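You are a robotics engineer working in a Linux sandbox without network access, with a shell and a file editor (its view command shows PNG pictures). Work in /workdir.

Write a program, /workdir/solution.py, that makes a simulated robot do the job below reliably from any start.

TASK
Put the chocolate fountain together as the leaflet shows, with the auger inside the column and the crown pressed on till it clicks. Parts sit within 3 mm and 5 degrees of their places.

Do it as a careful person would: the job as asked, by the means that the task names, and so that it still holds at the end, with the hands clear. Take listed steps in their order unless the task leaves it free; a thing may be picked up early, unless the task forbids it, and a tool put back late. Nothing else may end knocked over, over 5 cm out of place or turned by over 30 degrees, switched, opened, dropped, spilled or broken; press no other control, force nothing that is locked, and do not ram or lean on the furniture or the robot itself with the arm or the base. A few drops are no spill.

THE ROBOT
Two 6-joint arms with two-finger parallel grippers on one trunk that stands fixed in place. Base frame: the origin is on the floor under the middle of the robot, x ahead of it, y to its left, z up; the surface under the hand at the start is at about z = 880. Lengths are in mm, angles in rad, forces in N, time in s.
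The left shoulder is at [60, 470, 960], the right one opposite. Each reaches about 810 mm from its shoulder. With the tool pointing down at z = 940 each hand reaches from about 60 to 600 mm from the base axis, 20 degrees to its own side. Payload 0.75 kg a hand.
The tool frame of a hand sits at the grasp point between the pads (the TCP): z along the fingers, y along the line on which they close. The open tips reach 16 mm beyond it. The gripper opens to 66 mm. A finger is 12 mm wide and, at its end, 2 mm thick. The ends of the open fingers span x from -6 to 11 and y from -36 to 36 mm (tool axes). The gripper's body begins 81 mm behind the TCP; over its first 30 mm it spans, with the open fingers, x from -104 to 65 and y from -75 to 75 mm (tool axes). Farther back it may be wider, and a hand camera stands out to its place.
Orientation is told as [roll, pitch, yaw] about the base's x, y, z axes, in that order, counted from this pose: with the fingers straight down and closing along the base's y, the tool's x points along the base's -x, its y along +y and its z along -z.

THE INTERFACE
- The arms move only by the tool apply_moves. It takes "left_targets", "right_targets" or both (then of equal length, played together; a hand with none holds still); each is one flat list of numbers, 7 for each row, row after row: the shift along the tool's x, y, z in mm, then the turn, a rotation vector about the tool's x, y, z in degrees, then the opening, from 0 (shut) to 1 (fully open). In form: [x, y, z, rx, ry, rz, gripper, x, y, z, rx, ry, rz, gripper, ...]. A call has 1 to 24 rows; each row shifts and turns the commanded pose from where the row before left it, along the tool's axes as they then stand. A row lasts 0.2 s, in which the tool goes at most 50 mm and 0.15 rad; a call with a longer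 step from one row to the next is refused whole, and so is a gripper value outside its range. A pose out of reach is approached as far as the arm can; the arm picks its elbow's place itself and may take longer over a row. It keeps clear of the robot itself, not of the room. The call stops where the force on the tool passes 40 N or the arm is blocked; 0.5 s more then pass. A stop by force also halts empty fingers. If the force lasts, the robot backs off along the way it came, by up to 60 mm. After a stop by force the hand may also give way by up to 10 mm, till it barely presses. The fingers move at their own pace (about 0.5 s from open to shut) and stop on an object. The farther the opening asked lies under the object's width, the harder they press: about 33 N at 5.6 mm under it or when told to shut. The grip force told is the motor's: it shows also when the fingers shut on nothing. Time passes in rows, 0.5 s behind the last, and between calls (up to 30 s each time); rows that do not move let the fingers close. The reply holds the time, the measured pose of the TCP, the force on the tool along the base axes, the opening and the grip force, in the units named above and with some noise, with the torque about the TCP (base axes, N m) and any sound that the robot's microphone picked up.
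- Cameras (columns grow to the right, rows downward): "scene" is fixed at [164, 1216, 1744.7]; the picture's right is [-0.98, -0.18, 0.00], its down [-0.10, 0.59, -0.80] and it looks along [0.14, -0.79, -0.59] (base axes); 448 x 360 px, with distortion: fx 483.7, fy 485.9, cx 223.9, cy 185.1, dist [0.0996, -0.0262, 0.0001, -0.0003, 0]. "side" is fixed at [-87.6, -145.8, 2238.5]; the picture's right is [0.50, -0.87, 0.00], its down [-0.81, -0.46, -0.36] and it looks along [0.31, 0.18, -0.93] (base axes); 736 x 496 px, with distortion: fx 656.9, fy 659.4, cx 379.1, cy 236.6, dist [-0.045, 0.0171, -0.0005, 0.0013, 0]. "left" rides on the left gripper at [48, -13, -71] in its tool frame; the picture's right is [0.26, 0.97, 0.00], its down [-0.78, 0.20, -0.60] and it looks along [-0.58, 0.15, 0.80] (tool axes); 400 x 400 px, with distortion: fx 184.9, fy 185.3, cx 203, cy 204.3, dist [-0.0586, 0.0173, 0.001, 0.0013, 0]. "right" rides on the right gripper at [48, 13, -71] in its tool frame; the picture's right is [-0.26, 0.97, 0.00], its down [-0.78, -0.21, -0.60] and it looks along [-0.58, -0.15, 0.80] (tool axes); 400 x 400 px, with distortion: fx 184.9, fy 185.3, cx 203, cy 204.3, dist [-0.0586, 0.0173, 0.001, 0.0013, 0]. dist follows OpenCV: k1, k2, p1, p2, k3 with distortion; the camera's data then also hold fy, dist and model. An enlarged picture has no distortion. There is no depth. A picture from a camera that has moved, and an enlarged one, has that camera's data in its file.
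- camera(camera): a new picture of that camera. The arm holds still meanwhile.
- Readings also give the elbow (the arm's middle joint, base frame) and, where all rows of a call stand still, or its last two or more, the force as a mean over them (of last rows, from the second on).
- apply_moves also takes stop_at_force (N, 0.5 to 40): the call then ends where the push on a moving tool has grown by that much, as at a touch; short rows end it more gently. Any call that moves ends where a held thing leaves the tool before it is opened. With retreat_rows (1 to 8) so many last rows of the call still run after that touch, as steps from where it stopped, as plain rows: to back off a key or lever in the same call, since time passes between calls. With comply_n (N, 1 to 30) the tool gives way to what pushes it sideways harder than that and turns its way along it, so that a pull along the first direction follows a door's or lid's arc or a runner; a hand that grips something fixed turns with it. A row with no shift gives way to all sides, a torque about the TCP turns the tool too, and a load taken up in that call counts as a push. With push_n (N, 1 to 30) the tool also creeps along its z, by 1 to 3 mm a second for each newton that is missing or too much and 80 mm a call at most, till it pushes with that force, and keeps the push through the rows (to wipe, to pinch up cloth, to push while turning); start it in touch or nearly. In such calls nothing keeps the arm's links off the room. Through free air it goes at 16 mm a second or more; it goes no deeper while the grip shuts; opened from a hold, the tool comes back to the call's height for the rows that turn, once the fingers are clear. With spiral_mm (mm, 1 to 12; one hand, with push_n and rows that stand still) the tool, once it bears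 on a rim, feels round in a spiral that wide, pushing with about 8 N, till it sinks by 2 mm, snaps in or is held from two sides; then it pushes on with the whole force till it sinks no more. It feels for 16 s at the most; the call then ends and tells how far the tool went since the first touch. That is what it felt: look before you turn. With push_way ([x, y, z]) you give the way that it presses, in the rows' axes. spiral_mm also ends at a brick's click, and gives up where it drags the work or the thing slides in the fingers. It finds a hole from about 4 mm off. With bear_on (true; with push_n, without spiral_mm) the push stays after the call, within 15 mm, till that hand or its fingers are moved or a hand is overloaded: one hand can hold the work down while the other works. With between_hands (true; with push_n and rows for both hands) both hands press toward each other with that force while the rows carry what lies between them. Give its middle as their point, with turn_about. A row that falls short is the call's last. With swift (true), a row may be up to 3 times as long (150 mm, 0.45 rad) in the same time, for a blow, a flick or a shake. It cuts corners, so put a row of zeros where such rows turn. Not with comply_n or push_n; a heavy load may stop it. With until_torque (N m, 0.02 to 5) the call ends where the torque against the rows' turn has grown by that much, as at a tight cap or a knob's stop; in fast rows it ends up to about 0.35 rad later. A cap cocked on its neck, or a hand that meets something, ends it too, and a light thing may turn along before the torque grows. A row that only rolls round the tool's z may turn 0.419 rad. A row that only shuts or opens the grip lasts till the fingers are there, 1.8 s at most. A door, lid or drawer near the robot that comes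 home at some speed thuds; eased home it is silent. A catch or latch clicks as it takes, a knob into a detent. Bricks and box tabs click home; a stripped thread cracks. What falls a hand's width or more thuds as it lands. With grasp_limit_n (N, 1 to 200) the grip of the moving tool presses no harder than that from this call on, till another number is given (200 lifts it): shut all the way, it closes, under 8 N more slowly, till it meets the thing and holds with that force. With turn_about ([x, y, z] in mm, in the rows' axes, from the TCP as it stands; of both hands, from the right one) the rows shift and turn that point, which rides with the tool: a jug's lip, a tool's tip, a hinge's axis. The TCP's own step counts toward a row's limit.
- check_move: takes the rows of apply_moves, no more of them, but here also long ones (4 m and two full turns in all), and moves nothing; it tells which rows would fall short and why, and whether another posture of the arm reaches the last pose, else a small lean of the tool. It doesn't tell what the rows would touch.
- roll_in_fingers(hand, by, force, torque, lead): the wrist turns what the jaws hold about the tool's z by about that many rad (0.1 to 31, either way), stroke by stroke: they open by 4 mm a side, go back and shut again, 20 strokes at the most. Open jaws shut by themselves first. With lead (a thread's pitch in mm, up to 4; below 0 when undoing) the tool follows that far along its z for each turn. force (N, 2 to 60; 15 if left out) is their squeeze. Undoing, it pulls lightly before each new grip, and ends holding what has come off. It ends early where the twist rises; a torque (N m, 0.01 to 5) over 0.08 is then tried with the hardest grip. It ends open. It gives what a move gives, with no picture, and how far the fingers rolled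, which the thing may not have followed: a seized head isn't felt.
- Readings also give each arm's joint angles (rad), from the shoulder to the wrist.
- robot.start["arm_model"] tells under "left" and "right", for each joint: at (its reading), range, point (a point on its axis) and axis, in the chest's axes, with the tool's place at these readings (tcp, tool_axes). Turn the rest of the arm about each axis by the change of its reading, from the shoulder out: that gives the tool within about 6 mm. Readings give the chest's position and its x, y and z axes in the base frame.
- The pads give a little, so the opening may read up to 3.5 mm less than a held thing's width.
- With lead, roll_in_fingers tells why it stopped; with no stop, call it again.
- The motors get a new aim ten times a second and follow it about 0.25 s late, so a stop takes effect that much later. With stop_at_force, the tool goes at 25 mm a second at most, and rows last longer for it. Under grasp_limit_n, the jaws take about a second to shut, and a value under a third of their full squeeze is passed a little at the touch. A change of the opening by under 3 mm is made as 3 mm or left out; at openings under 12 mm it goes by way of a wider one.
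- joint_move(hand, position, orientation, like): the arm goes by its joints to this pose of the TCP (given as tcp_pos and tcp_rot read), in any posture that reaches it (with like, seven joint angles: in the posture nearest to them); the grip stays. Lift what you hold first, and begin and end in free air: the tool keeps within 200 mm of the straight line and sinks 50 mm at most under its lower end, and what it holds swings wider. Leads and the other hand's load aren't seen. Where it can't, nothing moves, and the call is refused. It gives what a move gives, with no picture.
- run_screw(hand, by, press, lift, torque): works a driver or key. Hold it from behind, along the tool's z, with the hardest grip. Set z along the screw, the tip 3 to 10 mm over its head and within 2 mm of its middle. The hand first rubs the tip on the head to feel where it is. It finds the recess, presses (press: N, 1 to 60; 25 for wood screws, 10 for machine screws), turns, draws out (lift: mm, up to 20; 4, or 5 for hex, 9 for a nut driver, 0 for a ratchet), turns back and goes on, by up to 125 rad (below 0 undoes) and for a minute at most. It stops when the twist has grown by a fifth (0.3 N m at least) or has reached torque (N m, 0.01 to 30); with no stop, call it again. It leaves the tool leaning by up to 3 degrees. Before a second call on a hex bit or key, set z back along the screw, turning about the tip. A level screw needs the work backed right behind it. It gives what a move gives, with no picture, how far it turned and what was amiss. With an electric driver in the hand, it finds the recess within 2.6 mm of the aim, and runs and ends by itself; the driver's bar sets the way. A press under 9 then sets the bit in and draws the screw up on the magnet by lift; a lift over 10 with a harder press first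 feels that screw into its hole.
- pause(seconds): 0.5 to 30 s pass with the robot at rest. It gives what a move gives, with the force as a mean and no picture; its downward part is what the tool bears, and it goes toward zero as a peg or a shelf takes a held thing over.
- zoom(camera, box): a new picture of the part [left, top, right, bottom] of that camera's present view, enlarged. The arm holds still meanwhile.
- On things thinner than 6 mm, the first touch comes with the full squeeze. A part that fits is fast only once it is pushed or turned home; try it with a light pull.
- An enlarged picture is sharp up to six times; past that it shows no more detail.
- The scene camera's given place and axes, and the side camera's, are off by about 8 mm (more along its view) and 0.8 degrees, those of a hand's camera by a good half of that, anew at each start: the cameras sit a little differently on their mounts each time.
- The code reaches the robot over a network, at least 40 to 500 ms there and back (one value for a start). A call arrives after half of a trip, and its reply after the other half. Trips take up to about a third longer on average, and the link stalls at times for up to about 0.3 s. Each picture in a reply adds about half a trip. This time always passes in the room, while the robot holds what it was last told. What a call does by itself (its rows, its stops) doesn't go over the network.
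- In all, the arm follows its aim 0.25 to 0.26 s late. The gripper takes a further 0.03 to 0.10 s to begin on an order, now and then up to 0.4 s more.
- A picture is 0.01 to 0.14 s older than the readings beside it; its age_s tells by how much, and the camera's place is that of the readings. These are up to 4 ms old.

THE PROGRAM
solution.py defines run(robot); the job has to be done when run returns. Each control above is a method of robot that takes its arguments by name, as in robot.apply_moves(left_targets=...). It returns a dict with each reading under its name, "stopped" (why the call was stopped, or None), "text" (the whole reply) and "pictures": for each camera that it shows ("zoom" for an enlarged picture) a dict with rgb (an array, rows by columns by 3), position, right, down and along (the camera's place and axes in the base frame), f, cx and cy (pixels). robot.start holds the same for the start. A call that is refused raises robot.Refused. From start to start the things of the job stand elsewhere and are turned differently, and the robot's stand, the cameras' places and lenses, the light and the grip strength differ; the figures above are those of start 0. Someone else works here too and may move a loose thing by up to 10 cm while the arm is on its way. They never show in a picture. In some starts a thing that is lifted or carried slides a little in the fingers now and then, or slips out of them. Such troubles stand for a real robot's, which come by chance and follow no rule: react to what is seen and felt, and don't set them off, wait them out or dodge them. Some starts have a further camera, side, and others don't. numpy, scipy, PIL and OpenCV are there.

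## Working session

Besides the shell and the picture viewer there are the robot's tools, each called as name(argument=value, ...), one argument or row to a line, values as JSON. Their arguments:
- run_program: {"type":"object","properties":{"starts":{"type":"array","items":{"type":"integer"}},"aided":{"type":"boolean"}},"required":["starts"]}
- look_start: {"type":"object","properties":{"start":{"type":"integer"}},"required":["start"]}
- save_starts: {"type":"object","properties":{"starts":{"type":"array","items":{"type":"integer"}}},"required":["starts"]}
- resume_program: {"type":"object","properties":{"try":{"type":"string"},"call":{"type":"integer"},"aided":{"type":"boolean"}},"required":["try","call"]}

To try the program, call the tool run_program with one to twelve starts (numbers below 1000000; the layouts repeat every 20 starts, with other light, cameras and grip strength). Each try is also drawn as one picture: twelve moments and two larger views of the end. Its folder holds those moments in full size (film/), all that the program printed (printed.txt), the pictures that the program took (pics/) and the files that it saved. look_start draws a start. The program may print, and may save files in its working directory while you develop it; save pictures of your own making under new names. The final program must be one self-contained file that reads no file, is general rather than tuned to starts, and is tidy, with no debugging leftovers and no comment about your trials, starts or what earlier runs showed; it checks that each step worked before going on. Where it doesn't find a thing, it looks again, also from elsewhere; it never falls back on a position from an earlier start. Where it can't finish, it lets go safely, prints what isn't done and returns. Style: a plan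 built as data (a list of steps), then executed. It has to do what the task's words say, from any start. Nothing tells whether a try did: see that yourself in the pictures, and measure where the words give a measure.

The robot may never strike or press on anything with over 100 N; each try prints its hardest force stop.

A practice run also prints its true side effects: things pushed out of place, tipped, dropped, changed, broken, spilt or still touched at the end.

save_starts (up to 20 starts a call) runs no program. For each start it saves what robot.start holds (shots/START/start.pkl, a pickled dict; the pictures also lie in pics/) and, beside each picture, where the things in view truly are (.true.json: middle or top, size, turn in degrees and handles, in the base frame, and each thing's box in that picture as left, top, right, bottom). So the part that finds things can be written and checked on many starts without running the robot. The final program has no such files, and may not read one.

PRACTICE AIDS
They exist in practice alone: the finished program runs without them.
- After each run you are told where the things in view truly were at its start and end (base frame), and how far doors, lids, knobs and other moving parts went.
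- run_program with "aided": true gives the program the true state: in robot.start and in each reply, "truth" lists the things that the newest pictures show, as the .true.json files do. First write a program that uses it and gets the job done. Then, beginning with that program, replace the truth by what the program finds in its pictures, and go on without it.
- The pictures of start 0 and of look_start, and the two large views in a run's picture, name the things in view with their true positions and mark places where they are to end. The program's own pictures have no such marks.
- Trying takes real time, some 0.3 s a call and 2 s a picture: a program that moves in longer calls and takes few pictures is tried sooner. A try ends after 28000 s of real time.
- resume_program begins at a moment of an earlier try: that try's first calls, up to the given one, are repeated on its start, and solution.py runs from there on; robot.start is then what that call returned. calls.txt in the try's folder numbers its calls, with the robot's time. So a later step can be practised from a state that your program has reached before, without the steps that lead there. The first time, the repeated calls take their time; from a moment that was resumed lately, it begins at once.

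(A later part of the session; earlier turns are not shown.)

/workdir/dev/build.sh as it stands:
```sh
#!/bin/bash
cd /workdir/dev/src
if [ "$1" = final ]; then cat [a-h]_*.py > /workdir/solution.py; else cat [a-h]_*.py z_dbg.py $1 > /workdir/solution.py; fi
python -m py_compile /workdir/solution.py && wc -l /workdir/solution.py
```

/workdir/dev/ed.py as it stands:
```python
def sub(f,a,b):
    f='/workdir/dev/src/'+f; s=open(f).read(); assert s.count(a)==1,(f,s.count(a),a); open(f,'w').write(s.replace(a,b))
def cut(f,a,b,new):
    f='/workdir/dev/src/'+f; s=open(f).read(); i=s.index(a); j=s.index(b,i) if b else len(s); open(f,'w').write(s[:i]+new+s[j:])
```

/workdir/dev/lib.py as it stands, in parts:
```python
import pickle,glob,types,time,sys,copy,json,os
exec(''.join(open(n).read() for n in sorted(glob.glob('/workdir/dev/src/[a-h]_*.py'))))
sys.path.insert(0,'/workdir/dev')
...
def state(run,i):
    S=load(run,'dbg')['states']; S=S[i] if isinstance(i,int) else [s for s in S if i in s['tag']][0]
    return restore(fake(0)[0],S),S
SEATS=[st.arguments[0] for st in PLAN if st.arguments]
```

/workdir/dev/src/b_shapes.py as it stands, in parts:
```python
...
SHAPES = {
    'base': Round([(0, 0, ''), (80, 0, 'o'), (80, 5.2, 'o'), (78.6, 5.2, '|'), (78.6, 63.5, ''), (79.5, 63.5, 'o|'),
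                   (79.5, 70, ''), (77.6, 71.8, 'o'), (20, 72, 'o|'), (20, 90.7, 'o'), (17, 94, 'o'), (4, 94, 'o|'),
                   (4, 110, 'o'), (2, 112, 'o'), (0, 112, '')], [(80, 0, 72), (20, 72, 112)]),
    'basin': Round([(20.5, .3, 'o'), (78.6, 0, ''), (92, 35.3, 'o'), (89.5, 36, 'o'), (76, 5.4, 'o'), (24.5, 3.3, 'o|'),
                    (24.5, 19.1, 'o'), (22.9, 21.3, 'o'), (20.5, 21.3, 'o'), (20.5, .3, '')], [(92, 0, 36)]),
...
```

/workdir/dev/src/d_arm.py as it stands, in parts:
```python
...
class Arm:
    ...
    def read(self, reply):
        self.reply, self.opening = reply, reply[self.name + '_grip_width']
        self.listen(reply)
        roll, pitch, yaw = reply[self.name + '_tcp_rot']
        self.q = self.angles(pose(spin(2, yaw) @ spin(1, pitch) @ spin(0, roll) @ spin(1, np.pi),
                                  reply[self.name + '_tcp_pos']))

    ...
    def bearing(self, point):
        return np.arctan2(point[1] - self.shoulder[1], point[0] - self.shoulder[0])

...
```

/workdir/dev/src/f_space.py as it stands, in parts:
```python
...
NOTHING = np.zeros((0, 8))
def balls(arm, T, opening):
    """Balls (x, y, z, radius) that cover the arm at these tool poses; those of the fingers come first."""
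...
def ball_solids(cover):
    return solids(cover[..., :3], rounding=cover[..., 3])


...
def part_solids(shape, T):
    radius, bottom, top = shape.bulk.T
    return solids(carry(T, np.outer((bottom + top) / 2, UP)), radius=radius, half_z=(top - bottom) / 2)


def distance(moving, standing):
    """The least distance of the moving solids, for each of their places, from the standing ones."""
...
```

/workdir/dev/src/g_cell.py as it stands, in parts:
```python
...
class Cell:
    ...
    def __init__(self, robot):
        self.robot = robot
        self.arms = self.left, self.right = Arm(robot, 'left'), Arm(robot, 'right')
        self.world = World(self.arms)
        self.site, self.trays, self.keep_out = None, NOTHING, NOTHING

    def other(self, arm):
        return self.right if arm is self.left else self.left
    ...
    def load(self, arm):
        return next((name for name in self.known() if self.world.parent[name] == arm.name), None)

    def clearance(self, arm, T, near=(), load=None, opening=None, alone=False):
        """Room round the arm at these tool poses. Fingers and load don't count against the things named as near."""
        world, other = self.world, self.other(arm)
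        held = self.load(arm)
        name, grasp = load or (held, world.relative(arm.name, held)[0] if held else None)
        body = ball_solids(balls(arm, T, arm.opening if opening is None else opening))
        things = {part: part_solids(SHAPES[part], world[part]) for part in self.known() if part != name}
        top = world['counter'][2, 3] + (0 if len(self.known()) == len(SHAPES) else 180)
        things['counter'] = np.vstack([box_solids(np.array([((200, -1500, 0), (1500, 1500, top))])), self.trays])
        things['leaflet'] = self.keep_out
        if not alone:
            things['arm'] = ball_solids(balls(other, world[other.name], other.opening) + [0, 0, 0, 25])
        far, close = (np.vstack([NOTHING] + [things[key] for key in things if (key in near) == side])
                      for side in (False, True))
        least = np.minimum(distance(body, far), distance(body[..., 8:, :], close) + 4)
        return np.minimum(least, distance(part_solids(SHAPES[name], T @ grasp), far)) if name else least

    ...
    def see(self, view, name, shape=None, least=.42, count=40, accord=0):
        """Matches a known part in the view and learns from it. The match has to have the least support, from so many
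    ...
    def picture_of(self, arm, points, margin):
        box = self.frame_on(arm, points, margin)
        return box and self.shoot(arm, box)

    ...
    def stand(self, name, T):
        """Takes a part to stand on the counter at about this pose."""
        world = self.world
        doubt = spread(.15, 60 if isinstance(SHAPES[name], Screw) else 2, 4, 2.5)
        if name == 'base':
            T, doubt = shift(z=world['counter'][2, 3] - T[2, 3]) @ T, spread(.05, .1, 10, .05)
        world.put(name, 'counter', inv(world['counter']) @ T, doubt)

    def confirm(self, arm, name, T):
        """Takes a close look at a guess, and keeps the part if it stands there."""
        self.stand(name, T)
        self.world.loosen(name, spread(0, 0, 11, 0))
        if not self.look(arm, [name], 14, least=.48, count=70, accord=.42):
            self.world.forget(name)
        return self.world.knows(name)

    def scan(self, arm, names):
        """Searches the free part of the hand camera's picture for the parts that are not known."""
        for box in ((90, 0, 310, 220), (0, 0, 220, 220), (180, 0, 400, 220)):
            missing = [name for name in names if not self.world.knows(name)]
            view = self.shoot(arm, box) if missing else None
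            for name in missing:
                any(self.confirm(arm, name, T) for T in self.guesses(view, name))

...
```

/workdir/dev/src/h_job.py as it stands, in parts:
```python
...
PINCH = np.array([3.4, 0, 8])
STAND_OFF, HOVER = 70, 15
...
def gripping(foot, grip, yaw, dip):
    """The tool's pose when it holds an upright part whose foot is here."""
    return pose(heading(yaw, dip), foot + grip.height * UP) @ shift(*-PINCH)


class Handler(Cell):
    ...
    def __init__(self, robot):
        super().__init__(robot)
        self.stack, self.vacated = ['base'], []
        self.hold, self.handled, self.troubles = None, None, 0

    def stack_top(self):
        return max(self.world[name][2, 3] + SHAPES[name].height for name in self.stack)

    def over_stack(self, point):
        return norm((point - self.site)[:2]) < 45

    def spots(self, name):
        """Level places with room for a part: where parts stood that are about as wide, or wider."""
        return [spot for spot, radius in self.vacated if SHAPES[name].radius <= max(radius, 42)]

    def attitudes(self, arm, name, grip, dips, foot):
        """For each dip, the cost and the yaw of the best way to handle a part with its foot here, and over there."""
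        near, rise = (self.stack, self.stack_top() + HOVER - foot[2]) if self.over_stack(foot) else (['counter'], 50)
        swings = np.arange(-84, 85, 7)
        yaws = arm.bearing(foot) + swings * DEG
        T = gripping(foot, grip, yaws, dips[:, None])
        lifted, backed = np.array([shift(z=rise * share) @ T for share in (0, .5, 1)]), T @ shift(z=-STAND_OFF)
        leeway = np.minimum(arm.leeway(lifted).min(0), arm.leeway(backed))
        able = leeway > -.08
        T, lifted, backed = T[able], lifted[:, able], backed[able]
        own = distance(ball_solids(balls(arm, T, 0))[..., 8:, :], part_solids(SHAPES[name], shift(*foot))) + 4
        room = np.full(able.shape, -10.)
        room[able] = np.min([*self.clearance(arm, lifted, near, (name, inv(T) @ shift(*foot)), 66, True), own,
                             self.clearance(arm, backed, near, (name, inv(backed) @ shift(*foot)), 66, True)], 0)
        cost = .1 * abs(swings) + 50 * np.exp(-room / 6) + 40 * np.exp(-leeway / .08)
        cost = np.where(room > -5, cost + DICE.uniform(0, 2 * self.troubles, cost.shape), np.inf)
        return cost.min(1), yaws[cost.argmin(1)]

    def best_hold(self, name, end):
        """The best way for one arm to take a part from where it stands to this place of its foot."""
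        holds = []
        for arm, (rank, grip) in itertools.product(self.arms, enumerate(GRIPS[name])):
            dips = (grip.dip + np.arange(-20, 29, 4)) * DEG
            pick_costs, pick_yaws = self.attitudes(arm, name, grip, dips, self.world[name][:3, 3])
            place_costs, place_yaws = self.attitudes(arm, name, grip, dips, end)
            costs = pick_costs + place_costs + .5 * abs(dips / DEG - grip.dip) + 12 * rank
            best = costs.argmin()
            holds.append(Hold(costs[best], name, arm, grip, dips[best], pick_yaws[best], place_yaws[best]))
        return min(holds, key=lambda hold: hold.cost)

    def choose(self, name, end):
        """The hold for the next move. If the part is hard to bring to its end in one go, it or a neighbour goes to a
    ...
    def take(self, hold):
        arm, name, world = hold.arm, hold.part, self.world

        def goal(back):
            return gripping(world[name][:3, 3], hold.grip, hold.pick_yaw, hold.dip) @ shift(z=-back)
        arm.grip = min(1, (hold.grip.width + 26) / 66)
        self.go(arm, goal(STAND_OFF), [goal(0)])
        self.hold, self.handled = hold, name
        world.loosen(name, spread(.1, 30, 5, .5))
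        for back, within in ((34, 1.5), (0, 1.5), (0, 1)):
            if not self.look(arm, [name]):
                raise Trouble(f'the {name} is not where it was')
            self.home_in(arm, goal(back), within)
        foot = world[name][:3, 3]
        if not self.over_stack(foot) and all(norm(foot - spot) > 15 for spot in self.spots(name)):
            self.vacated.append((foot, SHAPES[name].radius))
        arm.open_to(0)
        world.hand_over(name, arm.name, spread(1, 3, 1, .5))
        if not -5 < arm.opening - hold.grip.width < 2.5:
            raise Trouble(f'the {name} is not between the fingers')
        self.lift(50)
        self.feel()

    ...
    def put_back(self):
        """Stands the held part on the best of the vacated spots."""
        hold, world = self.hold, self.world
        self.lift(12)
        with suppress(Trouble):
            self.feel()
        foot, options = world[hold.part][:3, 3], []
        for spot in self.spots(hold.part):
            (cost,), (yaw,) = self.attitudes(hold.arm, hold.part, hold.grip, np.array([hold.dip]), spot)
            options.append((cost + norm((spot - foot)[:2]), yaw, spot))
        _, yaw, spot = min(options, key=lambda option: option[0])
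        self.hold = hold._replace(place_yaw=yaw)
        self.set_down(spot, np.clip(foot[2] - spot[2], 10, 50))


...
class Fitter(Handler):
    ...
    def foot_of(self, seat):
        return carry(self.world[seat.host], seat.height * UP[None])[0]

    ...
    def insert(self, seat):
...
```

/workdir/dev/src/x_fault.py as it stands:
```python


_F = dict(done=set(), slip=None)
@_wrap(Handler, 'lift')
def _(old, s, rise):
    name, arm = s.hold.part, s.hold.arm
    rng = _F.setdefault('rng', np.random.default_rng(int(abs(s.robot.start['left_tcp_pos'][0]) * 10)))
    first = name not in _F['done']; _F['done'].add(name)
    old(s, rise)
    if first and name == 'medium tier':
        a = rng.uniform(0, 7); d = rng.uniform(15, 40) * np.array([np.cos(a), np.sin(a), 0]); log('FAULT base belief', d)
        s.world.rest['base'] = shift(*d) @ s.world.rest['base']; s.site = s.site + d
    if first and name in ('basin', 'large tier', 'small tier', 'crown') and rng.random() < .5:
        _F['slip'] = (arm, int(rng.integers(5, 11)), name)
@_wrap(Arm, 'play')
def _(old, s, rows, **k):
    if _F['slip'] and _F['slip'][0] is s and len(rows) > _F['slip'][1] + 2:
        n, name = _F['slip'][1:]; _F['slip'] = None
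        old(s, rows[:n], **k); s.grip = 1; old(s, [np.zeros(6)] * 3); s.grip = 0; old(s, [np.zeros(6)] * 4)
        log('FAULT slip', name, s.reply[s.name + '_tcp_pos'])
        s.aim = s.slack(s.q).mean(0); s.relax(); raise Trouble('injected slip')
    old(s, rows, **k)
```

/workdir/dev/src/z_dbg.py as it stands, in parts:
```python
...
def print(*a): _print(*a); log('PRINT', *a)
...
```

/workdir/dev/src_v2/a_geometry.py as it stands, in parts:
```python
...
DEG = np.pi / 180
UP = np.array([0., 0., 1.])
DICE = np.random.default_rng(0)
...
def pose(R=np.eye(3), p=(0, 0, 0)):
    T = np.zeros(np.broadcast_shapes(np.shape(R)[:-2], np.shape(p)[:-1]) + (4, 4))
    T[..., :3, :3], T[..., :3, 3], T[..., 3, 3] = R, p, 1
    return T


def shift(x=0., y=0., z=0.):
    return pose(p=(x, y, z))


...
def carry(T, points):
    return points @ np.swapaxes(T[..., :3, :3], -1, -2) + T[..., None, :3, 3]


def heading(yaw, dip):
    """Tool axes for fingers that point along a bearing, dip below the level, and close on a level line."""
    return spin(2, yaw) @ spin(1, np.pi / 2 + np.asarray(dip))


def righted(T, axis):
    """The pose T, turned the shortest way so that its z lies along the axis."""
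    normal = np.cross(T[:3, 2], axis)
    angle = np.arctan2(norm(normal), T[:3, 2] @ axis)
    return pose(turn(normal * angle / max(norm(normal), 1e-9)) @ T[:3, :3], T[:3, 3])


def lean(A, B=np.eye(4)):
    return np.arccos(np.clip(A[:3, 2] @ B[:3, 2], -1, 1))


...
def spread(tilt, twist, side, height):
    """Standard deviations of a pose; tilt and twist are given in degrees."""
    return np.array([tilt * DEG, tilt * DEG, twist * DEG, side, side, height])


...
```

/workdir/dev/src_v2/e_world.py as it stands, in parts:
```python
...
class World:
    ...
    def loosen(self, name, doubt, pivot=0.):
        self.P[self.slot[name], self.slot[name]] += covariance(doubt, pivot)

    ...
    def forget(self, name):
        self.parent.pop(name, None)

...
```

```bash
cd /workdir/dev; cp -r src src_v3; cat > /tmp/e.py <<'E'
import sys; sys.path.insert(0,'/workdir/dev')
from ed import *
cut('g_cell.py', "    def confirm(self", "    def scan(self", '''    def confirm(self, arm, name, T):
        """Takes a close look at a guess, and keeps the part if it stands there. After a trouble it may rest tilted
        on some rim; such a match has to be the better."""
        world, shape = self.world, SHAPES[name]
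        view = self.picture_of(arm, carry(T, shape.hull), 14)
        tilted = [(8, .62, .74)] if self.troubles and name != 'base' else []
        for tilt, least, accord in tilted + [(0, .48, .42)]:
            self.stand(name, T)
            world.loosen(name, spread(tilt, 0, 11, tilt / 2), shape.height / 2)
            if view and self.see(view, name, least=least, count=70, accord=accord):
                return True
        world.forget(name)
        return False

''')
sub('g_cell.py', """        self.site, self.trays, self.keep_out = None, NOTHING, NOTHING
""", """        self.site, self.trays, self.keep_out = None, NOTHING, NOTHING
        self.troubles = 0
""")
sub('h_job.py', "self.hold, self.handled, self.troubles = None, None, 0", "self.hold, self.handled = None, None")
sub('h_job.py', '''    """The tool's pose when it holds an upright part whose foot is here."""
    return pose(heading(yaw, dip), foot + grip.height * UP) @ shift(*-PINCH)
''', '''    """The tool's pose when it holds a part whose foot has this pose."""
    return righted(pose(p=foot[:3, 3]), foot[:3, 2]) @ pose(heading(yaw, dip), grip.height * UP) @ shift(*-PINCH)
''')
sub('h_job.py', '''        near, rise = (self.stack, self.stack_top() + HOVER - foot[2]) if self.over_stack(foot) else (['counter'], 50)
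        swings = np.arange(-84, 85, 7)
        yaws = arm.bearing(foot) + swings * DEG
''', '''        place, swings = foot[:3, 3], np.arange(-84, 85, 7)
        near, rise = (self.stack, self.stack_top() + HOVER - place[2]) if self.over_stack(place) else (['counter'], 50)
        yaws = arm.bearing(place) + swings * DEG
''')
sub('h_job.py', "part_solids(SHAPES[name], shift(*foot))) + 4", "part_solids(SHAPES[name], foot)) + 4")
sub('h_job.py', "(name, inv(T) @ shift(*foot))", "(name, inv(T) @ foot)")
sub('h_job.py', "(name, inv(backed) @ shift(*foot))", "(name, inv(backed) @ foot)")
sub('h_job.py', "self.attitudes(arm, name, grip, dips, self.world[name][:3, 3])", "self.attitudes(arm, name, grip, dips, self.world[name])")
sub('h_job.py', "self.attitudes(arm, name, grip, dips, end)", "self.attitudes(arm, name, grip, dips, shift(*end))")
sub('h_job.py', "np.array([hold.dip]), spot)", "np.array([hold.dip]), shift(*spot))")
sub('h_job.py', "gripping(world[name][:3, 3], hold.grip", "gripping(world[name], hold.grip")
sub('h_job.py', '''        foot = world[name][:3, 3]
        if not self.over_stack(foot) and all(norm(foot - spot) > 15 for spot in self.spots(name)):
''', '''        foot, level = world[name][:3, 3], lean(world[name]) < 2 * DEG
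        if not self.over_stack(foot) and all(level and norm(foot - spot) > 15 for spot in self.spots(name)):
''')
E
python /tmp/e.py; grep -n "def fake" -A5 lib.py | head -3; cat sim2.py | head -30; sed -n 1,200p sim.py | head -70
```

```text
58:def fake(s):
59-    r=types.SimpleNamespace(start=pickle.load(open(f'/workdir/shots/{s}/start.pkl','rb')))
60-    c=Fitter(r); T=truth(s)
# dry run on made-up layouts
from sim import *
import sim
def layout(seed):
    r=np.random.default_rng(seed); T=lib.truth(int(r.choice([1,4,12,14,16,19]))); b=T['base']
    site=np.array([r.choice([390,440,490]),r.choice([-50,0,50,100,150]),880.]); T={k:p-b+site for k,p in T.items()}; moved=[]
    for n,p in (('column',.8),('crown',.6),('small tier',.25),('medium tier',.15),('auger',.25),('large tier',.1)):
        if r.random()>p: continue
        for _ in range(100):
            a=r.uniform(0,7); q=T[n]+r.uniform(20,250)*np.array([np.cos(a),np.sin(a),0])
            others=np.vstack([part_solids(SHAPES[k],shift(*T[k])) for k in T if k!=n]+[box_solids(KEEP_OUT+site)])
            if distance(part_solids(SHAPES[n],shift(*q)),others)>25 and q[0]>site[0]-165+SHAPES[n].radius and not (q[0]-site[0]>95 and q[1]-site[1]>250) and abs(q[1]-site[1])<480: T[n]=q; moved.append('%s%s'%(n[:3],(q-site)[:2].astype(int).tolist())); break
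    return T,'%s %s'%(site[:2].astype(int),' '.join(moved))
if __name__=='__main__':
  for seed in range(int(sys.argv[1]),int(sys.argv[2])):
    T,txt=layout(seed); sim.truth=lambda n:T
    t,c=trial(0,seed,move=0,slip=0)
    print(txt,t[:200],flush=True)
# kinematic dry run of the planner with random troubles
from lib import *
import lib
class Sim(Fitter):
    def __init__(s,n,seed,move=.15,slip=.05):
        class R:
            start=pickle.load(open(f'/workdir/shots/{n}/start.pkl','rb'))
            def pause(_,seconds): return None
        super().__init__(R()); s.rng=np.random.default_rng(seed); s.T=truth(n); s.move,s.slip=move,slip; s.notes=[]; s.minroom=99
        for k,p in s.T.items(): s.world.put(k,'counter',shift(*p-880*UP),spread(1,1,1,1))
        s.mark_site(); s.lost=None
        for k in s.T:
            if k!='base' and move: s.world.rest[k]=shift(*s.rng.normal(0,2,3))@s.world.rest[k]
        for a in s.arms:
            a.q=a.angles(pose(heading(-.1*a.side,55*DEG),(330,440*a.side,1230))); a.read=lambda r:None; a.relax=lambda:None
            def op(g,a=a): a.grip=g; a.opening=66*g if g else s.hold.grip.width-1
            a.open_to=op
    def run_through(s,arm,corners,pace,**k):
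        last=s.world[arm.name]
        for T in corners:
            l=arm.leeway(between(last,T,12)).min(); last=T
            if l<-.08: s.notes.append('leeway %.2f'%l)
        T=corners[-1].copy()
        if s.load(arm) and not s.over_stack(T[:3,3]) and not k.get('free',True): T[2,3]+=max(0,882-(T@s.world.relative(arm.name,s.load(arm))[0])[2,3])
        arm.q=arm.angles(T)
    def look(s,arm,names,*a,**k):
        n=names[0]
        if len(names)==1 and s.hold and not s.load(arm) and arm is s.hold.arm and not s.over_stack(s.world[n][:3,3]) and s.rng.random()<s.move/3:
            for _ in range(50):
                a=s.rng.uniform(0,7); p=s.world[n][:3,3]+s.rng.uniform(40,100)*np.array([np.cos(a),np.sin(a),0])
                me=part_solids(SHAPES[n],shift(*p)); others=np.vstack([part_solids(SHAPES[k],s.world[k]) for k in s.known() if k!=n]+[box_solids(KEEP_OUT+s.site),ball_solids(balls(arm,s.world[arm.name],66))])
                if distance(me,others)>10 and p[0]>s.site[0]-175+SHAPES[n].radius: s.lost=p; s.notes.append('moved %s %s'%(n,p[:2].round())); return []
        return names
    def lift(s,rise):
        p=s.world[s.hold.part][:3,3]; super().lift(rise)
        if rise>20 and s.rng.random()<s.slip: s.lost=p; s.hold.arm.opening=0; raise Trouble('slip')
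    def scan(s,arm,names):
        n=names[0]; d=carry(inv(s.world[arm.name]),s.lost[None])[0]-[48,0,-71]; d/=norm(d)
        if d[2]>.8: s.world.put(n,'counter',shift(*s.lost-880*UP),spread(1,1,1,1))
    def count_turns(s,*a): pass
    def press(s,seat): s.hold.arm.clicked=True
    def choose(s,name,end):
        h,spot=super().choose(name,end)
        if spot is not None: s.notes.append('%s %s %.0f'%('relay' if h.part==name else 'clear',h.part,h.cost))
        elif h.cost>45: s.notes.append('%s cost %.0f'%(name,h.cost))
        return h,spot
    def watch(s,*a,**k):
        r=super().watch(*a,**k)
        if not r: s.notes.append('no watch '+a[1].part)
        return r
def trial(n,seed,**k):
    c=Sim(n,seed,**k); t0=time.time(); said=[]; lib.print=lambda t:said.append(t); ok='ok'
    try:
        for st in PLAN[1:]: st.action(c,*st.arguments)
    except Trouble as e: ok='FAIL '+str(e)
    said=sorted({t[14:-1] for t in said if 'slip' not in t and 'not where' not in t})
    return '%2d/%d %s %.0fs %s %s'%(n,seed,ok,time.time()-t0,said,[x for x in c.notes if ok!='ok' or not x.startswith('moved')]),c
if __name__=='__main__':
    for seed in range(int(sys.argv[1]),int(sys.argv[2])):
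        for n in range(20):
            t,c=trial(n,seed*20+n,**(dict(move=0,slip=0) if seed==0 else {}))
            if seed==0 and not t.endswith('[] []') or 'FAIL' in t or 'cost' in t or 'leeway' in t or 'watch' in t or '[] [' not in t: print(t[:330],flush=True)
```

```bash
cd /workdir/dev; OMP_NUM_THREADS=1 timeout 400 python sim.py 1 2 2>&1 | cut -c1-200 | tail -8; python - <<'E'
import re
f='/workdir/dev/src/x_fault.py'; s=open(f).read()
s=s.replace("if first and name == 'medium tier':","if False:").replace("name in ('basin', 'large tier', 'small tier', 'crown') and rng.random() < .5","name in ('basin', 'large tier', 'medium tier', 'small tier', 'crown') and rng.random() < .8").replace("rng.integers(5, 11)","rng.integers(5, 9)")
open(f,'w').write(s)
E
./build.sh x_fault.py
```

```text
 5/25 ok 10s [] ['column cost 45']
 6/26 ok 8s [] ['column cost 46']
1517 /workdir/solution.py
```

run_program(
  starts=[212,227,223,230],
  aided=true,
)

```text
start 212: the program ran to its end; ended at 3169 s after 2383 calls; force stops 0; side effects: none; picture: runs/022_start212/film.png
truly, at the start (base frame, mm): fountain base middle [390.0, 100.0, 936.0], turned -90.0 degrees; fountain basin middle [350.0, 409.0, 903.0], turned -89.0 degrees; fountain auger middle [300.0, 268.0, 961.0], turned -89.0 degrees; fountain column middle [432.0, 273.0, 971.0], turned -89.0 degrees; large fountain tier middle [375.0, -104.0, 903.0], turned -90.0 degrees; medium fountain tier middle [276.0, -212.0, 902.0], turned -90.0 degrees; small fountain tier middle [398.0, -252.0, 901.0], turned -90.0 degrees; fountain crown middle [258.0, -82.0, 899.0], turned -90.0 degrees; blue tray middle [332.0, -168.0, 886.0], turned -90.0 degrees; leaflet middle [578.0, -165.0,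 1013.0], turned -90.0 degrees; blue tray middle [358.0, 369.0, 891.0], turned -89.0 degrees; jar lid middle [550.0, -430.0, 972.0], turned -80.0 degrees
truly, at the end (base frame, mm): fountain base middle [390.0, 100.0, 936.0], turned -90.0 degrees; fountain basin middle [391.0, 100.0, 970.0], turned -126.0 degrees; fountain auger middle [390.0, 100.0, 1050.0], turned -112.0 degrees; fountain column middle [392.0, 100.0, 1042.0], turned -104.0 degrees; large fountain tier middle [392.0, 100.0, 1008.0], turned -104.0 degrees; medium fountain tier middle [392.0, 100.0, 1051.0], turned -56.0 degrees; small fountain tier middle [392.0, 100.0, 1090.0], turned -88.0 degrees; fountain crown middle [333.0, -109.0, 899.0], turned 155.0 degrees; jar lid middle [550.0, -430.0, 972.0], turned -80.0 degrees; blue tray middle [358.0, 369.0, 891.0], turned -89.0 degrees; popping corn jar middle [550.0, -430.0, 927.0], turned -80.0 degrees; ramekin middle [370.0, 660.0, 903.0], turned -90.0 degrees; kitchen scale middle [600.0, 490.0, 889.0], turned -90.0 degrees; blue tray middle [332.0, -168.0, 886.0], turned -90.0 degrees; ramekin middle [500.0, 670.0, 903.0], turned -90.0 degrees; leaflet middle [578.0, -165.0, 1013.0], turned -90.0 degrees
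truly, parts that move: kitchen scale tare button slides from 0 (shut) to 2 (open) mm: -0 at the start, -0 to -0 on the way, -0 at the end; top right pantry counter drawer slides from 0 (shut) to 705 (open) mm: 0 at the start, 0 to 0 on the way, 0 at the end; dial turns from 0 (shut) to 355 (open) degrees: 0 at the start, 0 to 0 on the way, 0 at the end; nut mill crank turns from 0 (shut) to 360 (open) degrees: 0 at the start, 0 to 0 on the way, 0 at the end
Taking stock: injected slip.
Taking stock: the left arm stopped: stopped in row 7 (left hand): the held thing left the tool; the commanded pose is now the measured one.
Taking stock: injected slip.
Taking stock: the right arm stopped: stopped in row 5 (right hand): the held thing left the tool; the commanded pose is now the measured one.
Taking stock: injected slip.
Taking stock: not found: crown.
Taking stock: the crown is not where it was.
Taking stock: the crown is not where it was.
Taking stock: not found: crown.
Taking stock: the crown is not where it was.
Taking stock: not found: crown.
Taking stock: the crown is not where it was.
Taking stock: not found: crown.
Taking stock: not found: crown.
Taking stock: not found: crown.
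Taking stock: not found: crown.
Stopped: the crown does not get onto its seat. Not done: press the crown on till it clicks; take the hands clear.
cpu 669 calls 2383 pics 1784 clock 3169

start 227: the program ran to its end; ended at 445 s after 391 calls; force stops 0; side effects: none; picture: runs/022_start227/film.png
truly, at the start (base frame, mm): fountain base middle [440.0, 50.0, 936.0], turned -90.0 degrees; fountain basin middle [405.0, 350.0, 903.0], turned -90.0 degrees; fountain auger middle [353.0, 210.0, 961.0], turned -90.0 degrees; fountain column middle [579.0, 92.0, 966.0], turned -154.0 degrees; large fountain tier middle [442.0, -170.0, 903.0], turned -88.0 degrees; medium fountain tier middle [347.0, -281.0, 902.0], turned -88.0 degrees; small fountain tier middle [470.0, -317.0, 901.0], turned -88.0 degrees; fountain crown middle [325.0, -152.0, 899.0], turned -88.0 degrees; blue tray middle [402.0, -235.0, 886.0], turned -88.0 degrees; blue tray middle [413.0, 310.0, 891.0], turned -90.0 degrees; leaflet middle [628.0, -215.0, 1013.0], turned -90.0 degrees
truly, at the end (base frame, mm): fountain base middle [440.0, 50.0, 936.0], turned -90.0 degrees; fountain basin middle [441.0, 50.0, 970.0], turned -117.0 degrees; fountain auger middle [440.0, 50.0, 1050.0], turned -53.0 degrees; fountain column middle [441.0, 49.0, 1042.0], turned -136.0 degrees; large fountain tier middle [442.0, 50.0, 1008.0], turned -114.0 degrees; medium fountain tier middle [355.0, -215.0, 916.0], turned -74.0 degrees; small fountain tier middle [470.0, -317.0, 901.0], turned -88.0 degrees; fountain crown middle [325.0, -152.0, 899.0], turned -88.0 degrees; jar lid middle [600.0, -480.0, 972.0], turned -80.0 degrees; ramekin middle [420.0, 610.0, 903.0], turned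 -90.0 degrees; blue tray middle [413.0, 310.0, 891.0], turned -90.0 degrees; blue tray middle [402.0, -235.0, 886.0], turned -88.0 degrees; popping corn jar middle [600.0, -480.0, 927.0], turned -80.0 degrees; kitchen scale tare button middle [564.0, 385.0, 899.0], slid to -0.0 (shut 0.0, open 2.0); leaflet middle [628.0, -215.0, 1013.0], turned -90.0 degrees; ramekin middle [550.0, 620.0, 903.0], turned -90.0 degrees
truly, parts that move: kitchen scale tare button slides from 0 (shut) to 2 (open) mm: -0 at the start, -0 to -0 on the way, -0 at the end; top right pantry counter drawer slides from 0 (shut) to 705 (open) mm: 0 at the start, 0 to 0 on the way, 0 at the end
Taking stock: injected slip.
Taking stock: injected slip.
Taking stock: the right arm stopped: stopped in row 8 (right hand): the held thing left the tool; the commanded pose is now the measured one.
Taking stock: no arm can bring the medium tier to its seat.
Taking stock: no arm can bring the medium tier to its seat.
Taking stock: no arm can bring the medium tier to its seat.
Taking stock: no arm can bring the medium tier to its seat.
Taking stock: no arm can bring the medium tier to its seat.
Taking stock: no arm can bring the medium tier to its seat.
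Stopped: the medium tier does not get onto its seat. Not done: slide the medium tier on; slide the small tier on; press the crown on till it clicks; take the hands clear.
cpu 51 calls 391 pics 179 clock 445

start 223: the program ran to its end; ended at 336 s after 277 calls; force stops 0; side effects: none; picture: runs/022_start223/film.png
truly, at the start (base frame, mm): fountain base middle [390.0, 50.0, 936.0], turned -90.0 degrees; fountain basin middle [342.0, 361.0, 903.0], turned -94.0 degrees; fountain auger middle [281.0, 225.0, 961.0], turned -94.0 degrees; fountain column middle [598.0, 110.0, 966.0], turned 35.0 degrees; large fountain tier middle [393.0, -144.0, 903.0], turned -91.0 degrees; medium fountain tier middle [293.0, -251.0, 902.0], turned -91.0 degrees; small fountain tier middle [414.0, -292.0, 901.0], turned -91.0 degrees; fountain crown middle [277.0, -120.0, 899.0], turned -91.0 degrees; blue tray middle [350.0, -207.0, 886.0], turned -91.0 degrees; leaflet middle [578.0, -215.0, 1013.0], turned -90.0 degrees; blue tray middle [347.0, 321.0, 891.0], turned -94.0 degrees; jar lid middle [550.0, -480.0, 972.0], turned -80.0 degrees; chopped peanut jar middle [727.0, -103.0, 1236.0], turned -90.0 degrees; kitchen scale tare button middle [514.0, 385.0, 899.0], slid to -0.0 (shut 0.0, open 2.0); wafer pack middle [723.0, -191.0, 975.0], turned -93.0 degrees; popping corn jar middle [550.0, -480.0, 927.0], turned -80.0 degrees
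truly, at the end (base frame, mm): fountain base middle [390.0, 50.0, 936.0], turned -90.0 degrees; fountain basin middle [391.0, 50.0, 970.0], turned -123.0 degrees; fountain auger middle [390.0, 50.0, 1050.0], turned -104.0 degrees; fountain column middle [391.0, 49.0, 1042.0], turned 17.0 degrees; large fountain tier middle [373.0, -173.0, 909.0], turned -113.0 degrees; medium fountain tier middle [293.0, -251.0, 902.0], turned -91.0 degrees; small fountain tier middle [414.0, -292.0, 901.0], turned -91.0 degrees; fountain crown middle [277.0, -120.0, 899.0], turned -91.0 degrees; jar lid middle [550.0, -480.0, 972.0], turned -80.0 degrees; blue tray middle [347.0, 321.0, 891.0], turned -94.0 degrees; ramekin middle [370.0, 610.0, 903.0], turned -90.0 degrees; popping corn jar middle [550.0, -480.0, 927.0], turned -80.0 degrees; kitchen scale tare button middle [514.0, 385.0, 899.0], slid to -0.0 (shut 0.0, open 2.0); blue tray middle [350.0, -207.0, 886.0], turned -91.0 degrees; ramekin middle [500.0, 620.0, 903.0], turned -90.0 degrees; leaflet middle [578.0, -215.0, 1013.0], turned -90.0 degrees
truly, parts that move: kitchen scale tare button slides from 0 (shut) to 2 (open) mm: -0 at the start, -0 to -0 on the way, -0 at the end
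Taking stock: injected slip.
Taking stock: injected slip.
Taking stock: no arm can bring the large tier to its seat.
Taking stock: no arm can bring the large tier to its seat.
Taking stock: no arm can bring the large tier to its seat.
Taking stock: no arm can bring the large tier to its seat.
Taking stock: no arm can bring the large tier to its seat.
Taking stock: no arm can bring the large tier to its seat.
Taking stock: no arm can bring the large tier to its seat.
Stopped: the large tier does not get onto its seat. Not done: slide the large tier on; slide the medium tier on; slide the small tier on; press the crown on till it clicks; take the hands clear.
cpu 46 calls 277 pics 133 clock 336

start 230: the program ran to its end; ended at 671 s after 552 calls; force stops 0; side effects: none; picture: runs/022_start230/film.png
truly, at the start (base frame, mm): fountain base middle [440.0, 100.0, 936.0], turned -90.0 degrees; fountain basin middle [389.0, 405.0, 903.0], turned -86.0 degrees; fountain auger middle [346.0, 262.0, 961.0], turned -86.0 degrees; fountain column middle [618.0, 151.0, 966.0], turned -46.0 degrees; large fountain tier middle [452.0, -101.0, 903.0], turned -90.0 degrees; medium fountain tier middle [354.0, -210.0, 902.0], turned -90.0 degrees; small fountain tier middle [476.0, -249.0, 901.0], turned -90.0 degrees; fountain crown middle [333.0, -60.0, 899.0], turned -149.0 degrees; blue tray middle [410.0, -165.0, 886.0], turned -90.0 degrees; blue tray middle [400.0, 366.0, 891.0], turned -86.0 degrees; leaflet middle [628.0, -165.0, 1013.0], turned -90.0 degrees
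truly, at the end (base frame, mm): fountain base middle [440.0, 100.0, 936.0], turned -90.0 degrees; fountain basin middle [441.0, 100.0, 970.0], turned -123.0 degrees; fountain auger middle [440.0, 100.0, 1050.0], turned -94.0 degrees; fountain column middle [441.0, 99.0, 1042.0], turned -34.0 degrees; large fountain tier middle [441.0, 99.0, 1008.0], turned -158.0 degrees; medium fountain tier middle [441.0, 99.0, 1051.0], turned -63.0 degrees; small fountain tier middle [441.0, 99.0, 1090.0], turned -3.0 degrees; fountain crown middle [441.0, 99.0, 1130.0], turned -158.0 degrees; blue tray middle [400.0, 366.0, 891.0], turned -87.0 degrees; jar lid middle [600.0, -430.0, 972.0], turned -80.0 degrees; ramekin middle [420.0, 660.0, 903.0], turned -90.0 degrees; popping corn jar middle [600.0, -430.0, 927.0], turned -80.0 degrees
truly, parts that move: kitchen scale tare button slides from 0 (shut) to 2 (open) mm: -0 at the start, -0 to -0 on the way, -0 at the end; left pantry counter cupboard door turns from 0 (shut) to 94 (open) degrees: 0 at the start, 0 to 0 on the way, 0 at the end; top right pantry counter drawer slides from 0 (shut) to 705 (open) mm: 0 at the start, 0 to 0 on the way, 0 at the end; middle pantry counter cupboard door turns from 0 (shut) to 94 (open) degrees: 0 at the start, 0 to 0 on the way, 0 at the end
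Taking stock: the left arm stopped: stopped in row 7 (left hand): the held thing left the tool; the commanded pose is now the measured one.
Taking stock: injected slip.
Taking stock: injected slip.
Taking stock: the right arm stopped: stopped in row 5 (right hand): the held thing left the tool; the commanded pose is now the measured one.
The fountain is put together.
cpu 48 calls 552 pics 236 clock 671
```

```bash
cd /workdir/runs; for d in 022_*; do echo "== $d"; grep -E "FAULT|TEXT stopped|HOLD" $d/log.txt | cut -c1-120 | head -18; done; python - <<'E'
import pickle,glob
for d in sorted(glob.glob('/workdir/runs/022*')):
    S=pickle.load(open(d+'/dbg.pkl','rb'))['sees']
    seen=set()
    for s in S:
        t=s.get('truth',{}).get(s['name'])
        if t and s['parent'] in('counter','None') and t.get('tilt',0)>1 and t['centre'][2]<980 and (s['name'],t['tilt']) not in seen:
            seen.add((s['name'],t['tilt'])); print(d[-12:],s['n'],s['name'],t['centre'],t['tilt'])
E
```

```text
== 022_start212
  93.1 c75  HOLD basin left (13, 49, 62) cost 12 dip 66 yaws -12 -49 None at [356.82 407.72 881.98]
 119.2 c89  FAULT slip basin [364.3, 409.0, 1076.8]
 133.3 c98  HOLD basin left (13, 49, 62) cost 12 dip 66 yaws -11 -49 None at [368.59 407.16 884.29]
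 216.4 c166 HOLD auger left (57, 25.5, 38) cost 7 dip 38 yaws -5 -28 None at [300.62 267.57 884.49]
 266.8 c207 HOLD column left (75, 47.4, 25) cost 7 dip 25 yaws -56 -70 None at [433.03 269.18 885.47]
 338.7 c266 HOLD large tier left (30.5, 55, 36) cost 19 dip 48 yaws -27 -49 None at [ 365.26 -107.17  885.74]
 363.0 c277 TEXT stopped in row 7 (left hand): the held thing left the tool; the commanded pose is now the measured one 
 382.0 c286 HOLD large tier left (30.5, 55, 36) cost 21 dip 48 yaws -27 -42 None at [ 370.12 -106.67  885.56]
 453.6 c336 HOLD medium tier right (28.5, 48.6, 36) cost 8 dip 32 yaws 8 60 None at [ 271.35 -215.61  885.98]
 481.3 c351 FAULT slip medium tier [275.1, -176.9, 1010.5]
 493.6 c359 HOLD medium tier left (28.5, 48.6, 36) cost 16 dip 48 yaws -78 -49 None at [ 281.18 -172.13  885.94]
 563.5 c409 HOLD small tier right (26.5, 42.2, 38) cost 11 dip 34 yaws 54 60 None at [ 393.17 -255.66  885.41]
 582.1 c420 TEXT stopped in row 5 (right hand): the held thing left the tool; the commanded pose is now the measured one
 597.6 c428 HOLD small tier right (26.5, 42.2, 38) cost 13 dip 34 yaws 54 60 None at [ 394.04 -256.72  885.55]
 662.5 c475 HOLD crown left (23, 56, 42) cost 4 dip 42 yaws -43 -49 None at [253.16 -84.91 885.07]
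 696.9 c493 FAULT slip crown [293.1, -32.6, 1045.8]
1075.3 c782 HOLD crown left (23, 56, 42) cost 2 dip 42 yaws -49 -56 None at [ 385.6   100.78 1142.02]
1088.9 c790 HOLD crown left (23, 56, 42) cost 3 dip 46 yaws -49 -49 None at [ 391.76   93.29 1141.82]
== 022_start223
  74.3 c65  HOLD basin left (13, 49, 62) cost 12 dip 66 yaws -21 -51 None at [348.43 362.01 882.44]
  96.8 c80  FAULT slip basin [334.3, 357.1, 1029.7]
 109.4 c89  HOLD basin left (13, 49, 62) cost 12 dip 66 yaws -23 -51 None at [338.68 354.26 883.2 ]
 159.4 c130 HOLD auger left (57, 25.5, 38) cost 6 dip 38 yaws -19 -30 None at [286.6  225.73 883.49]
 204.9 c174 HOLD column left (75, 47.4, 25) cost 11 dip 25 yaws -55 -72 None at [600.9  110.03 880.52]
 262.6 c230 HOLD large tier right (30.5, 55, 36) cost 13 dip 36 yaws 79 71 None at [ 397.01 -145.    882.42]
 288.9 c247 FAULT slip large tier [375.9, -181.7, 1060.9]
== 022_start227
  72.3 c64  HOLD basin left (13, 49, 62) cost 11 dip 66 yaws -20 -48 None at [418.33 339.5  883.55]
  92.2 c76  FAULT slip basin [417.0, 360.0, 1074.7]
 104.6 c85  HOLD basin left (13, 49, 62) cost 12 dip 62 yaws -19 -48 None at [426.15 345.16 884.72]
 166.4 c142 HOLD auger left (57, 25.5, 38) cost 6 dip 38 yaws -70 -34 None at [364.8  199.94 884.87]
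 210.7 c184 HOLD column left (75, 47.4, 25) cost 24 dip 25 yaws -92 -76 None at [588.05  81.83 882.17]
 275.6 c251 HOLD large tier right (30.5, 55, 36) cost 14 dip 36 yaws 78 53 None at [ 449.91 -181.76  884.78]
 349.2 c326 HOLD medium tier right (28.5, 48.6, 36) cost 6 dip 36 yaws -3 53 None at [ 344.85 -289.99  885.56]
 370.2 c341 FAULT slip medium tier [336.5, -241.0, 1006.8]
 384.6 c350 HOLD medium tier right (28.5, 48.6, 36) cost 10 dip 36 yaws 8 53 None at [ 348.23 -260.21  885.68]
 403.8 c364 TEXT stopped in row 8 (right hand): the held thing left the tool; the commanded pose is now the measured one
== 022_start230
  70.2 c66  HOLD basin left (13, 49, 62) cost 12 dip 66 yaws -10 -44 None at [394.35 409.18 881.44]
  82.4 c74  TEXT stopped in row 7 (left hand): the held thing left the tool; the commanded pose is now the measured one 
  94.8 c82  HOLD basin left (13, 49, 62) cost 14 dip 66 yaws -11 -44 None at [390.97 404.87 883.42]
 140.3 c118 HOLD auger left (57, 25.5, 38) cost 6 dip 38 yaws -14 -23 None at [350.61 264.22 883.4 ]
 183.3 c166 HOLD column left (75, 47.4, 25) cost 11 dip 25 yaws -71 -65 None at [622.31 156.56 880.6 ]
 250.6 c249 HOLD large tier left (30.5, 55, 36) cost 40 dip 44 yaws -27 -44 None at [458.77 -99.14 882.72]
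 279.1 c264 FAULT slip large tier [423.4, -72.9, 1063.9]
 296.4 c273 HOLD large tier left (30.5, 55, 36) cost 58 dip 36 yaws -14 -79 None at [430.48 -73.07 887.25]
 365.0 c330 HOLD medium tier left (28.5, 48.6, 36) cost 12 dip 36 yaws -59 -58 None at [ 358.7  -208.79  883.77]
 398.1 c350 FAULT slip medium tier [360.8, -149.5, 1023.8]
 415.5 c360 HOLD medium tier left (28.5, 48.6, 36) cost 12 dip 48 yaws -64 -37 None at [ 366.73 -151.05  884.05]
 471.0 c406 HOLD small tier right (26.5, 42.2, 38) cost 13 dip 38 yaws -0 74 [ 368.63 -151.09  883.9 ] at [ 481.05 -247.
 489.1 c419 TEXT stopped in row 5 (right hand): the held thing left the tool; the commanded pose is now the measured one
 502.9 c427 HOLD small tier right (26.5, 42.2, 38) cost 16 dip 38 yaws -0 74 [ 368.63 -151.09  883.9 ] at [ 482.41 -246.
 537.6 c450 HOLD small tier left (26.5, 42.2, 38) cost 12 dip 50 yaws -56 -44 None at [ 370.94 -148.56  883.89]
 601.6 c501 HOLD crown left (23, 56, 42) cost 4 dip 42 yaws -34 -44 None at [337.45 -58.25 882.89]
022_start212 502 crown [333.0, -109.0, 899.0] 180
022_start223 255 large tier [373.0, -173.0, 909.0] 5
022_start227 371 medium tier [355.0, -215.0, 916.0] 16
022_start230 273 large tier [426.0, -76.0, 907.0] 4
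```

```bash
cd /workdir/runs; for p in "022_start212 277" "022_start212 420" "022_start227 364" "022_start230 74" "022_start230 419"; do set -- $p; echo "== $1 $2"; awk -v c=$2 '{n=substr($2,2)+0} n>=c-4 && n<=c' $1/log.txt | grep -E " move |TEXT stopped" | cut -c1-125 | sed -E 's/bias \[[^]]*\]//' | tail -3; done; for d in 021_start221 021_start235; do grep -B0 -A1 "TEXT stopped" $d/log.txt | cut -c1-100;  grep -A2 "TEXT stopped" $d/log.txt | grep move | cut -c1-100; done
```

```text
== 022_start212 277
 358.8 c274   move l 1 to [ 364. -105.  925.] off [-0.4 -0.1  0.3] 0.2deg  F [-4.4, 9.8, -0.8] 
 363.0 c277 TEXT stopped in row 7 (left hand): the held thing left the tool; the commanded pose is now the measured one stopp
 363.0 c277   move l 1 to [ 363. -106.  975.] off [-0.8  0.5 -2.7] 0.2deg  F [-0.3, -0.1, -2.5]
== 022_start212 420
 578.1 c418   move r 1 to [ 391. -259.  920.] off [-0.4  0.3 -0.2] 0.4deg  F [-0.6, 0.0, -3.0] w 65.9
 582.1 c420 TEXT stopped in row 5 (right hand): the held thing left the tool; the commanded pose is now the measured one stop
 582.1 c420   move r 1 to [ 392. -259.  970.] off [  0.4  -1.8 -11.4] 0.5deg  F [-0.4, -0.9, -0.1] w 
== 022_start227 364
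 400.6 c362   move r 1 to [ 344. -259.  974.] off [-1.9 -0.8 -1.3] 0.6deg  F [0.5, 0.9, -2.7] w 48.6
 403.8 c364 TEXT stopped in row 8 (right hand): the held thing left the tool; the commanded pose is now the measured one stop
 403.8 c364   move r 2 to [ 446.   34. 1180.] off [ -92.3 -228.9 -129.4] 30.9deg  F [0.1, 0.9, 1.5] w
== 022_start230 74
  78.3 c71    move l 1 to [391. 408. 906.] off [-0.1 -0.7  0.3] 0.1deg  F [-0.5, 1.5, 3.2] w 65.9
  82.4 c74  TEXT stopped in row 7 (left hand): the held thing left the tool; the commanded pose is now the measured one stopp
  82.4 c74    move l 1 to [392. 407. 956.] off [ 0.2 -2.4 -1.7] 0.7deg  F [-0.6, -0.9, 0.2] w 0.0
== 022_start230 419
 485.5 c417   move r 1 to [ 476. -247.  918.] off [ 0.9 -0.4 -0.1] 0.3deg  F [0.5, -0.1, -3.1] 
 489.1 c419 TEXT stopped in row 5 (right hand): the held thing left the tool; the commanded pose is now the measured one stop
 489.1 c419   move r 1 to [ 478. -247.  970.] off [  0.4   1.6 -12.5] 0.5deg  F [1.1, 1.2, 0.1]
 347.7 c274 TEXT stopped in row 8 (left hand): the held thing left the tool; the commanded pose is n
 347.7 c274 TROUBLE the left arm stopped: stopped in row 8 (left hand): the held thing left the tool
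 347.7 c274   move l 1 to [375. -96. 975.] off [ 0.7 -0.8 -0.4] 0.3deg bias [ 2  1 -7 -9  1  5] F [0
 278.0 c265 TEXT stopped in row 8 (right hand): the held thing left the tool; the commanded pose is 
 278.0 c265 TROUBLE the right arm stopped: stopped in row 8 (right hand): the held thing left the to
 278.0 c265   move r 1 to [ 392. -207.  974.] off [-0.5 -0.  -0.9] 0.5deg bias [ 0 -1 -2 -5  1  1] F
```

```bash
cd /workdir/dev; cat > /tmp/e.py <<'E'
import sys; sys.path.insert(0,'/workdir/dev')
from ed import *
cut('h_job.py', "    def attitudes(self", "    def best_hold(self", '''    def attitudes(self, arm, name, grip, dips, end=None):
        """For each dip, the cost and the yaw of the best way to take a part up where it is, or to set it down with
        its foot at the end."""
        foot = self.world[name] if end is None else shift(*end)
        place, swings = foot[:3, 3], np.arange(-84, 85, 7)
        near, rise = (self.stack, self.stack_top() + HOVER - place[2]) if self.over_stack(place) else (['counter'], 50)
        yaws = arm.bearing(place) + swings * DEG
        T = gripping(foot, grip, yaws, dips[:, None])
        way = np.array([shift(z=rise * share) @ T for share in (0, .5, 1)] + [T @ shift(z=-STAND_OFF)])
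        leeway = arm.leeway(way).min(0)
        able = leeway > -.08
        T, way = T[able], way[:, able]
        load = name, None if end is None else inv(np.array([T, T, T, way[3]])) @ foot
        own = distance(ball_solids(balls(arm, T, 0))[..., 8:, :], part_solids(SHAPES[name], foot)) + 4
        room = np.full(able.shape, -10.)
        room[able] = np.minimum(self.clearance(arm, way, near, load, 66, True).min(0), own)
        cost = .1 * abs(swings) + 50 * np.exp(-room / 6) + 40 * np.exp(-leeway / .08)
        cost = np.where(room > -5, cost + DICE.uniform(0, 2 * self.troubles, cost.shape), np.inf)
        return cost.min(1), yaws[cost.argmin(1)]

''')
sub('h_job.py', "self.attitudes(arm, name, grip, dips, self.world[name])", "self.attitudes(arm, name, grip, dips)")
sub('h_job.py', "self.attitudes(arm, name, grip, dips, shift(*end))", "self.attitudes(arm, name, grip, dips, end)")
sub('h_job.py', "np.array([hold.dip]), shift(*spot))", "np.array([hold.dip]), spot)")
sub('g_cell.py', "        return np.minimum(least, distance(part_solids(SHAPES[name], T @ grasp), far)) if name else least",
 "        return least if grasp is None else np.minimum(least, distance(part_solids(SHAPES[name], T @ grasp), far))")
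E
python /tmp/e.py; cat > t30.py <<'E'
from lib import *
for run,name in (('022_start223','large tier'),('022_start227','medium tier')):
    c,S=state(run,'no arm'); seat=[s for s in SEATS if s.part==name][0]
    print(c.world[name][:3,3],lean(c.world[name])/DEG)
    h,spot=c.choose(name,c.foot_of(seat)); print(h.part,h.arm.name,h.cost,h.dip/DEG,h.pick_yaw/DEG,spot)
E
python t30.py; (OMP_NUM_THREADS=1 timeout 500 python sim2.py 0 25 > s0.txt 2>&1 &  OMP_NUM_THREADS=1 timeout 500 python sim.py 0 2 > s1.txt 2>&1; wait); grep -c " ok " s0.txt; grep -E "FAIL|Error" s0.txt | cut -c1-200; cut -c1-160 s1.txt
```

```text
[ 378.48 -174.89  889.25] 5.0540294152009615
large tier right 12.396182336528321 40.0 7.809397797359587 None
[ 354.12 -219.78  899.02] 16.154330156118963
medium tier right 8.494365007343907 36.0 5.389670965693117 None
25
 5/5 ok 10s [] ['relay column 34']
 6/6 ok 9s [] ['column cost 53']
 8/8 ok 8s [] ['relay small tier 9']
16/16 ok 8s [] ['relay small tier 9']
 5/25 ok 10s [] ['column cost 45']
 6/26 ok 7s [] ['column cost 46']
```

```bash
cd /workdir/dev; ./build.sh x_fault.py
```

```text
1519 /workdir/solution.py
```

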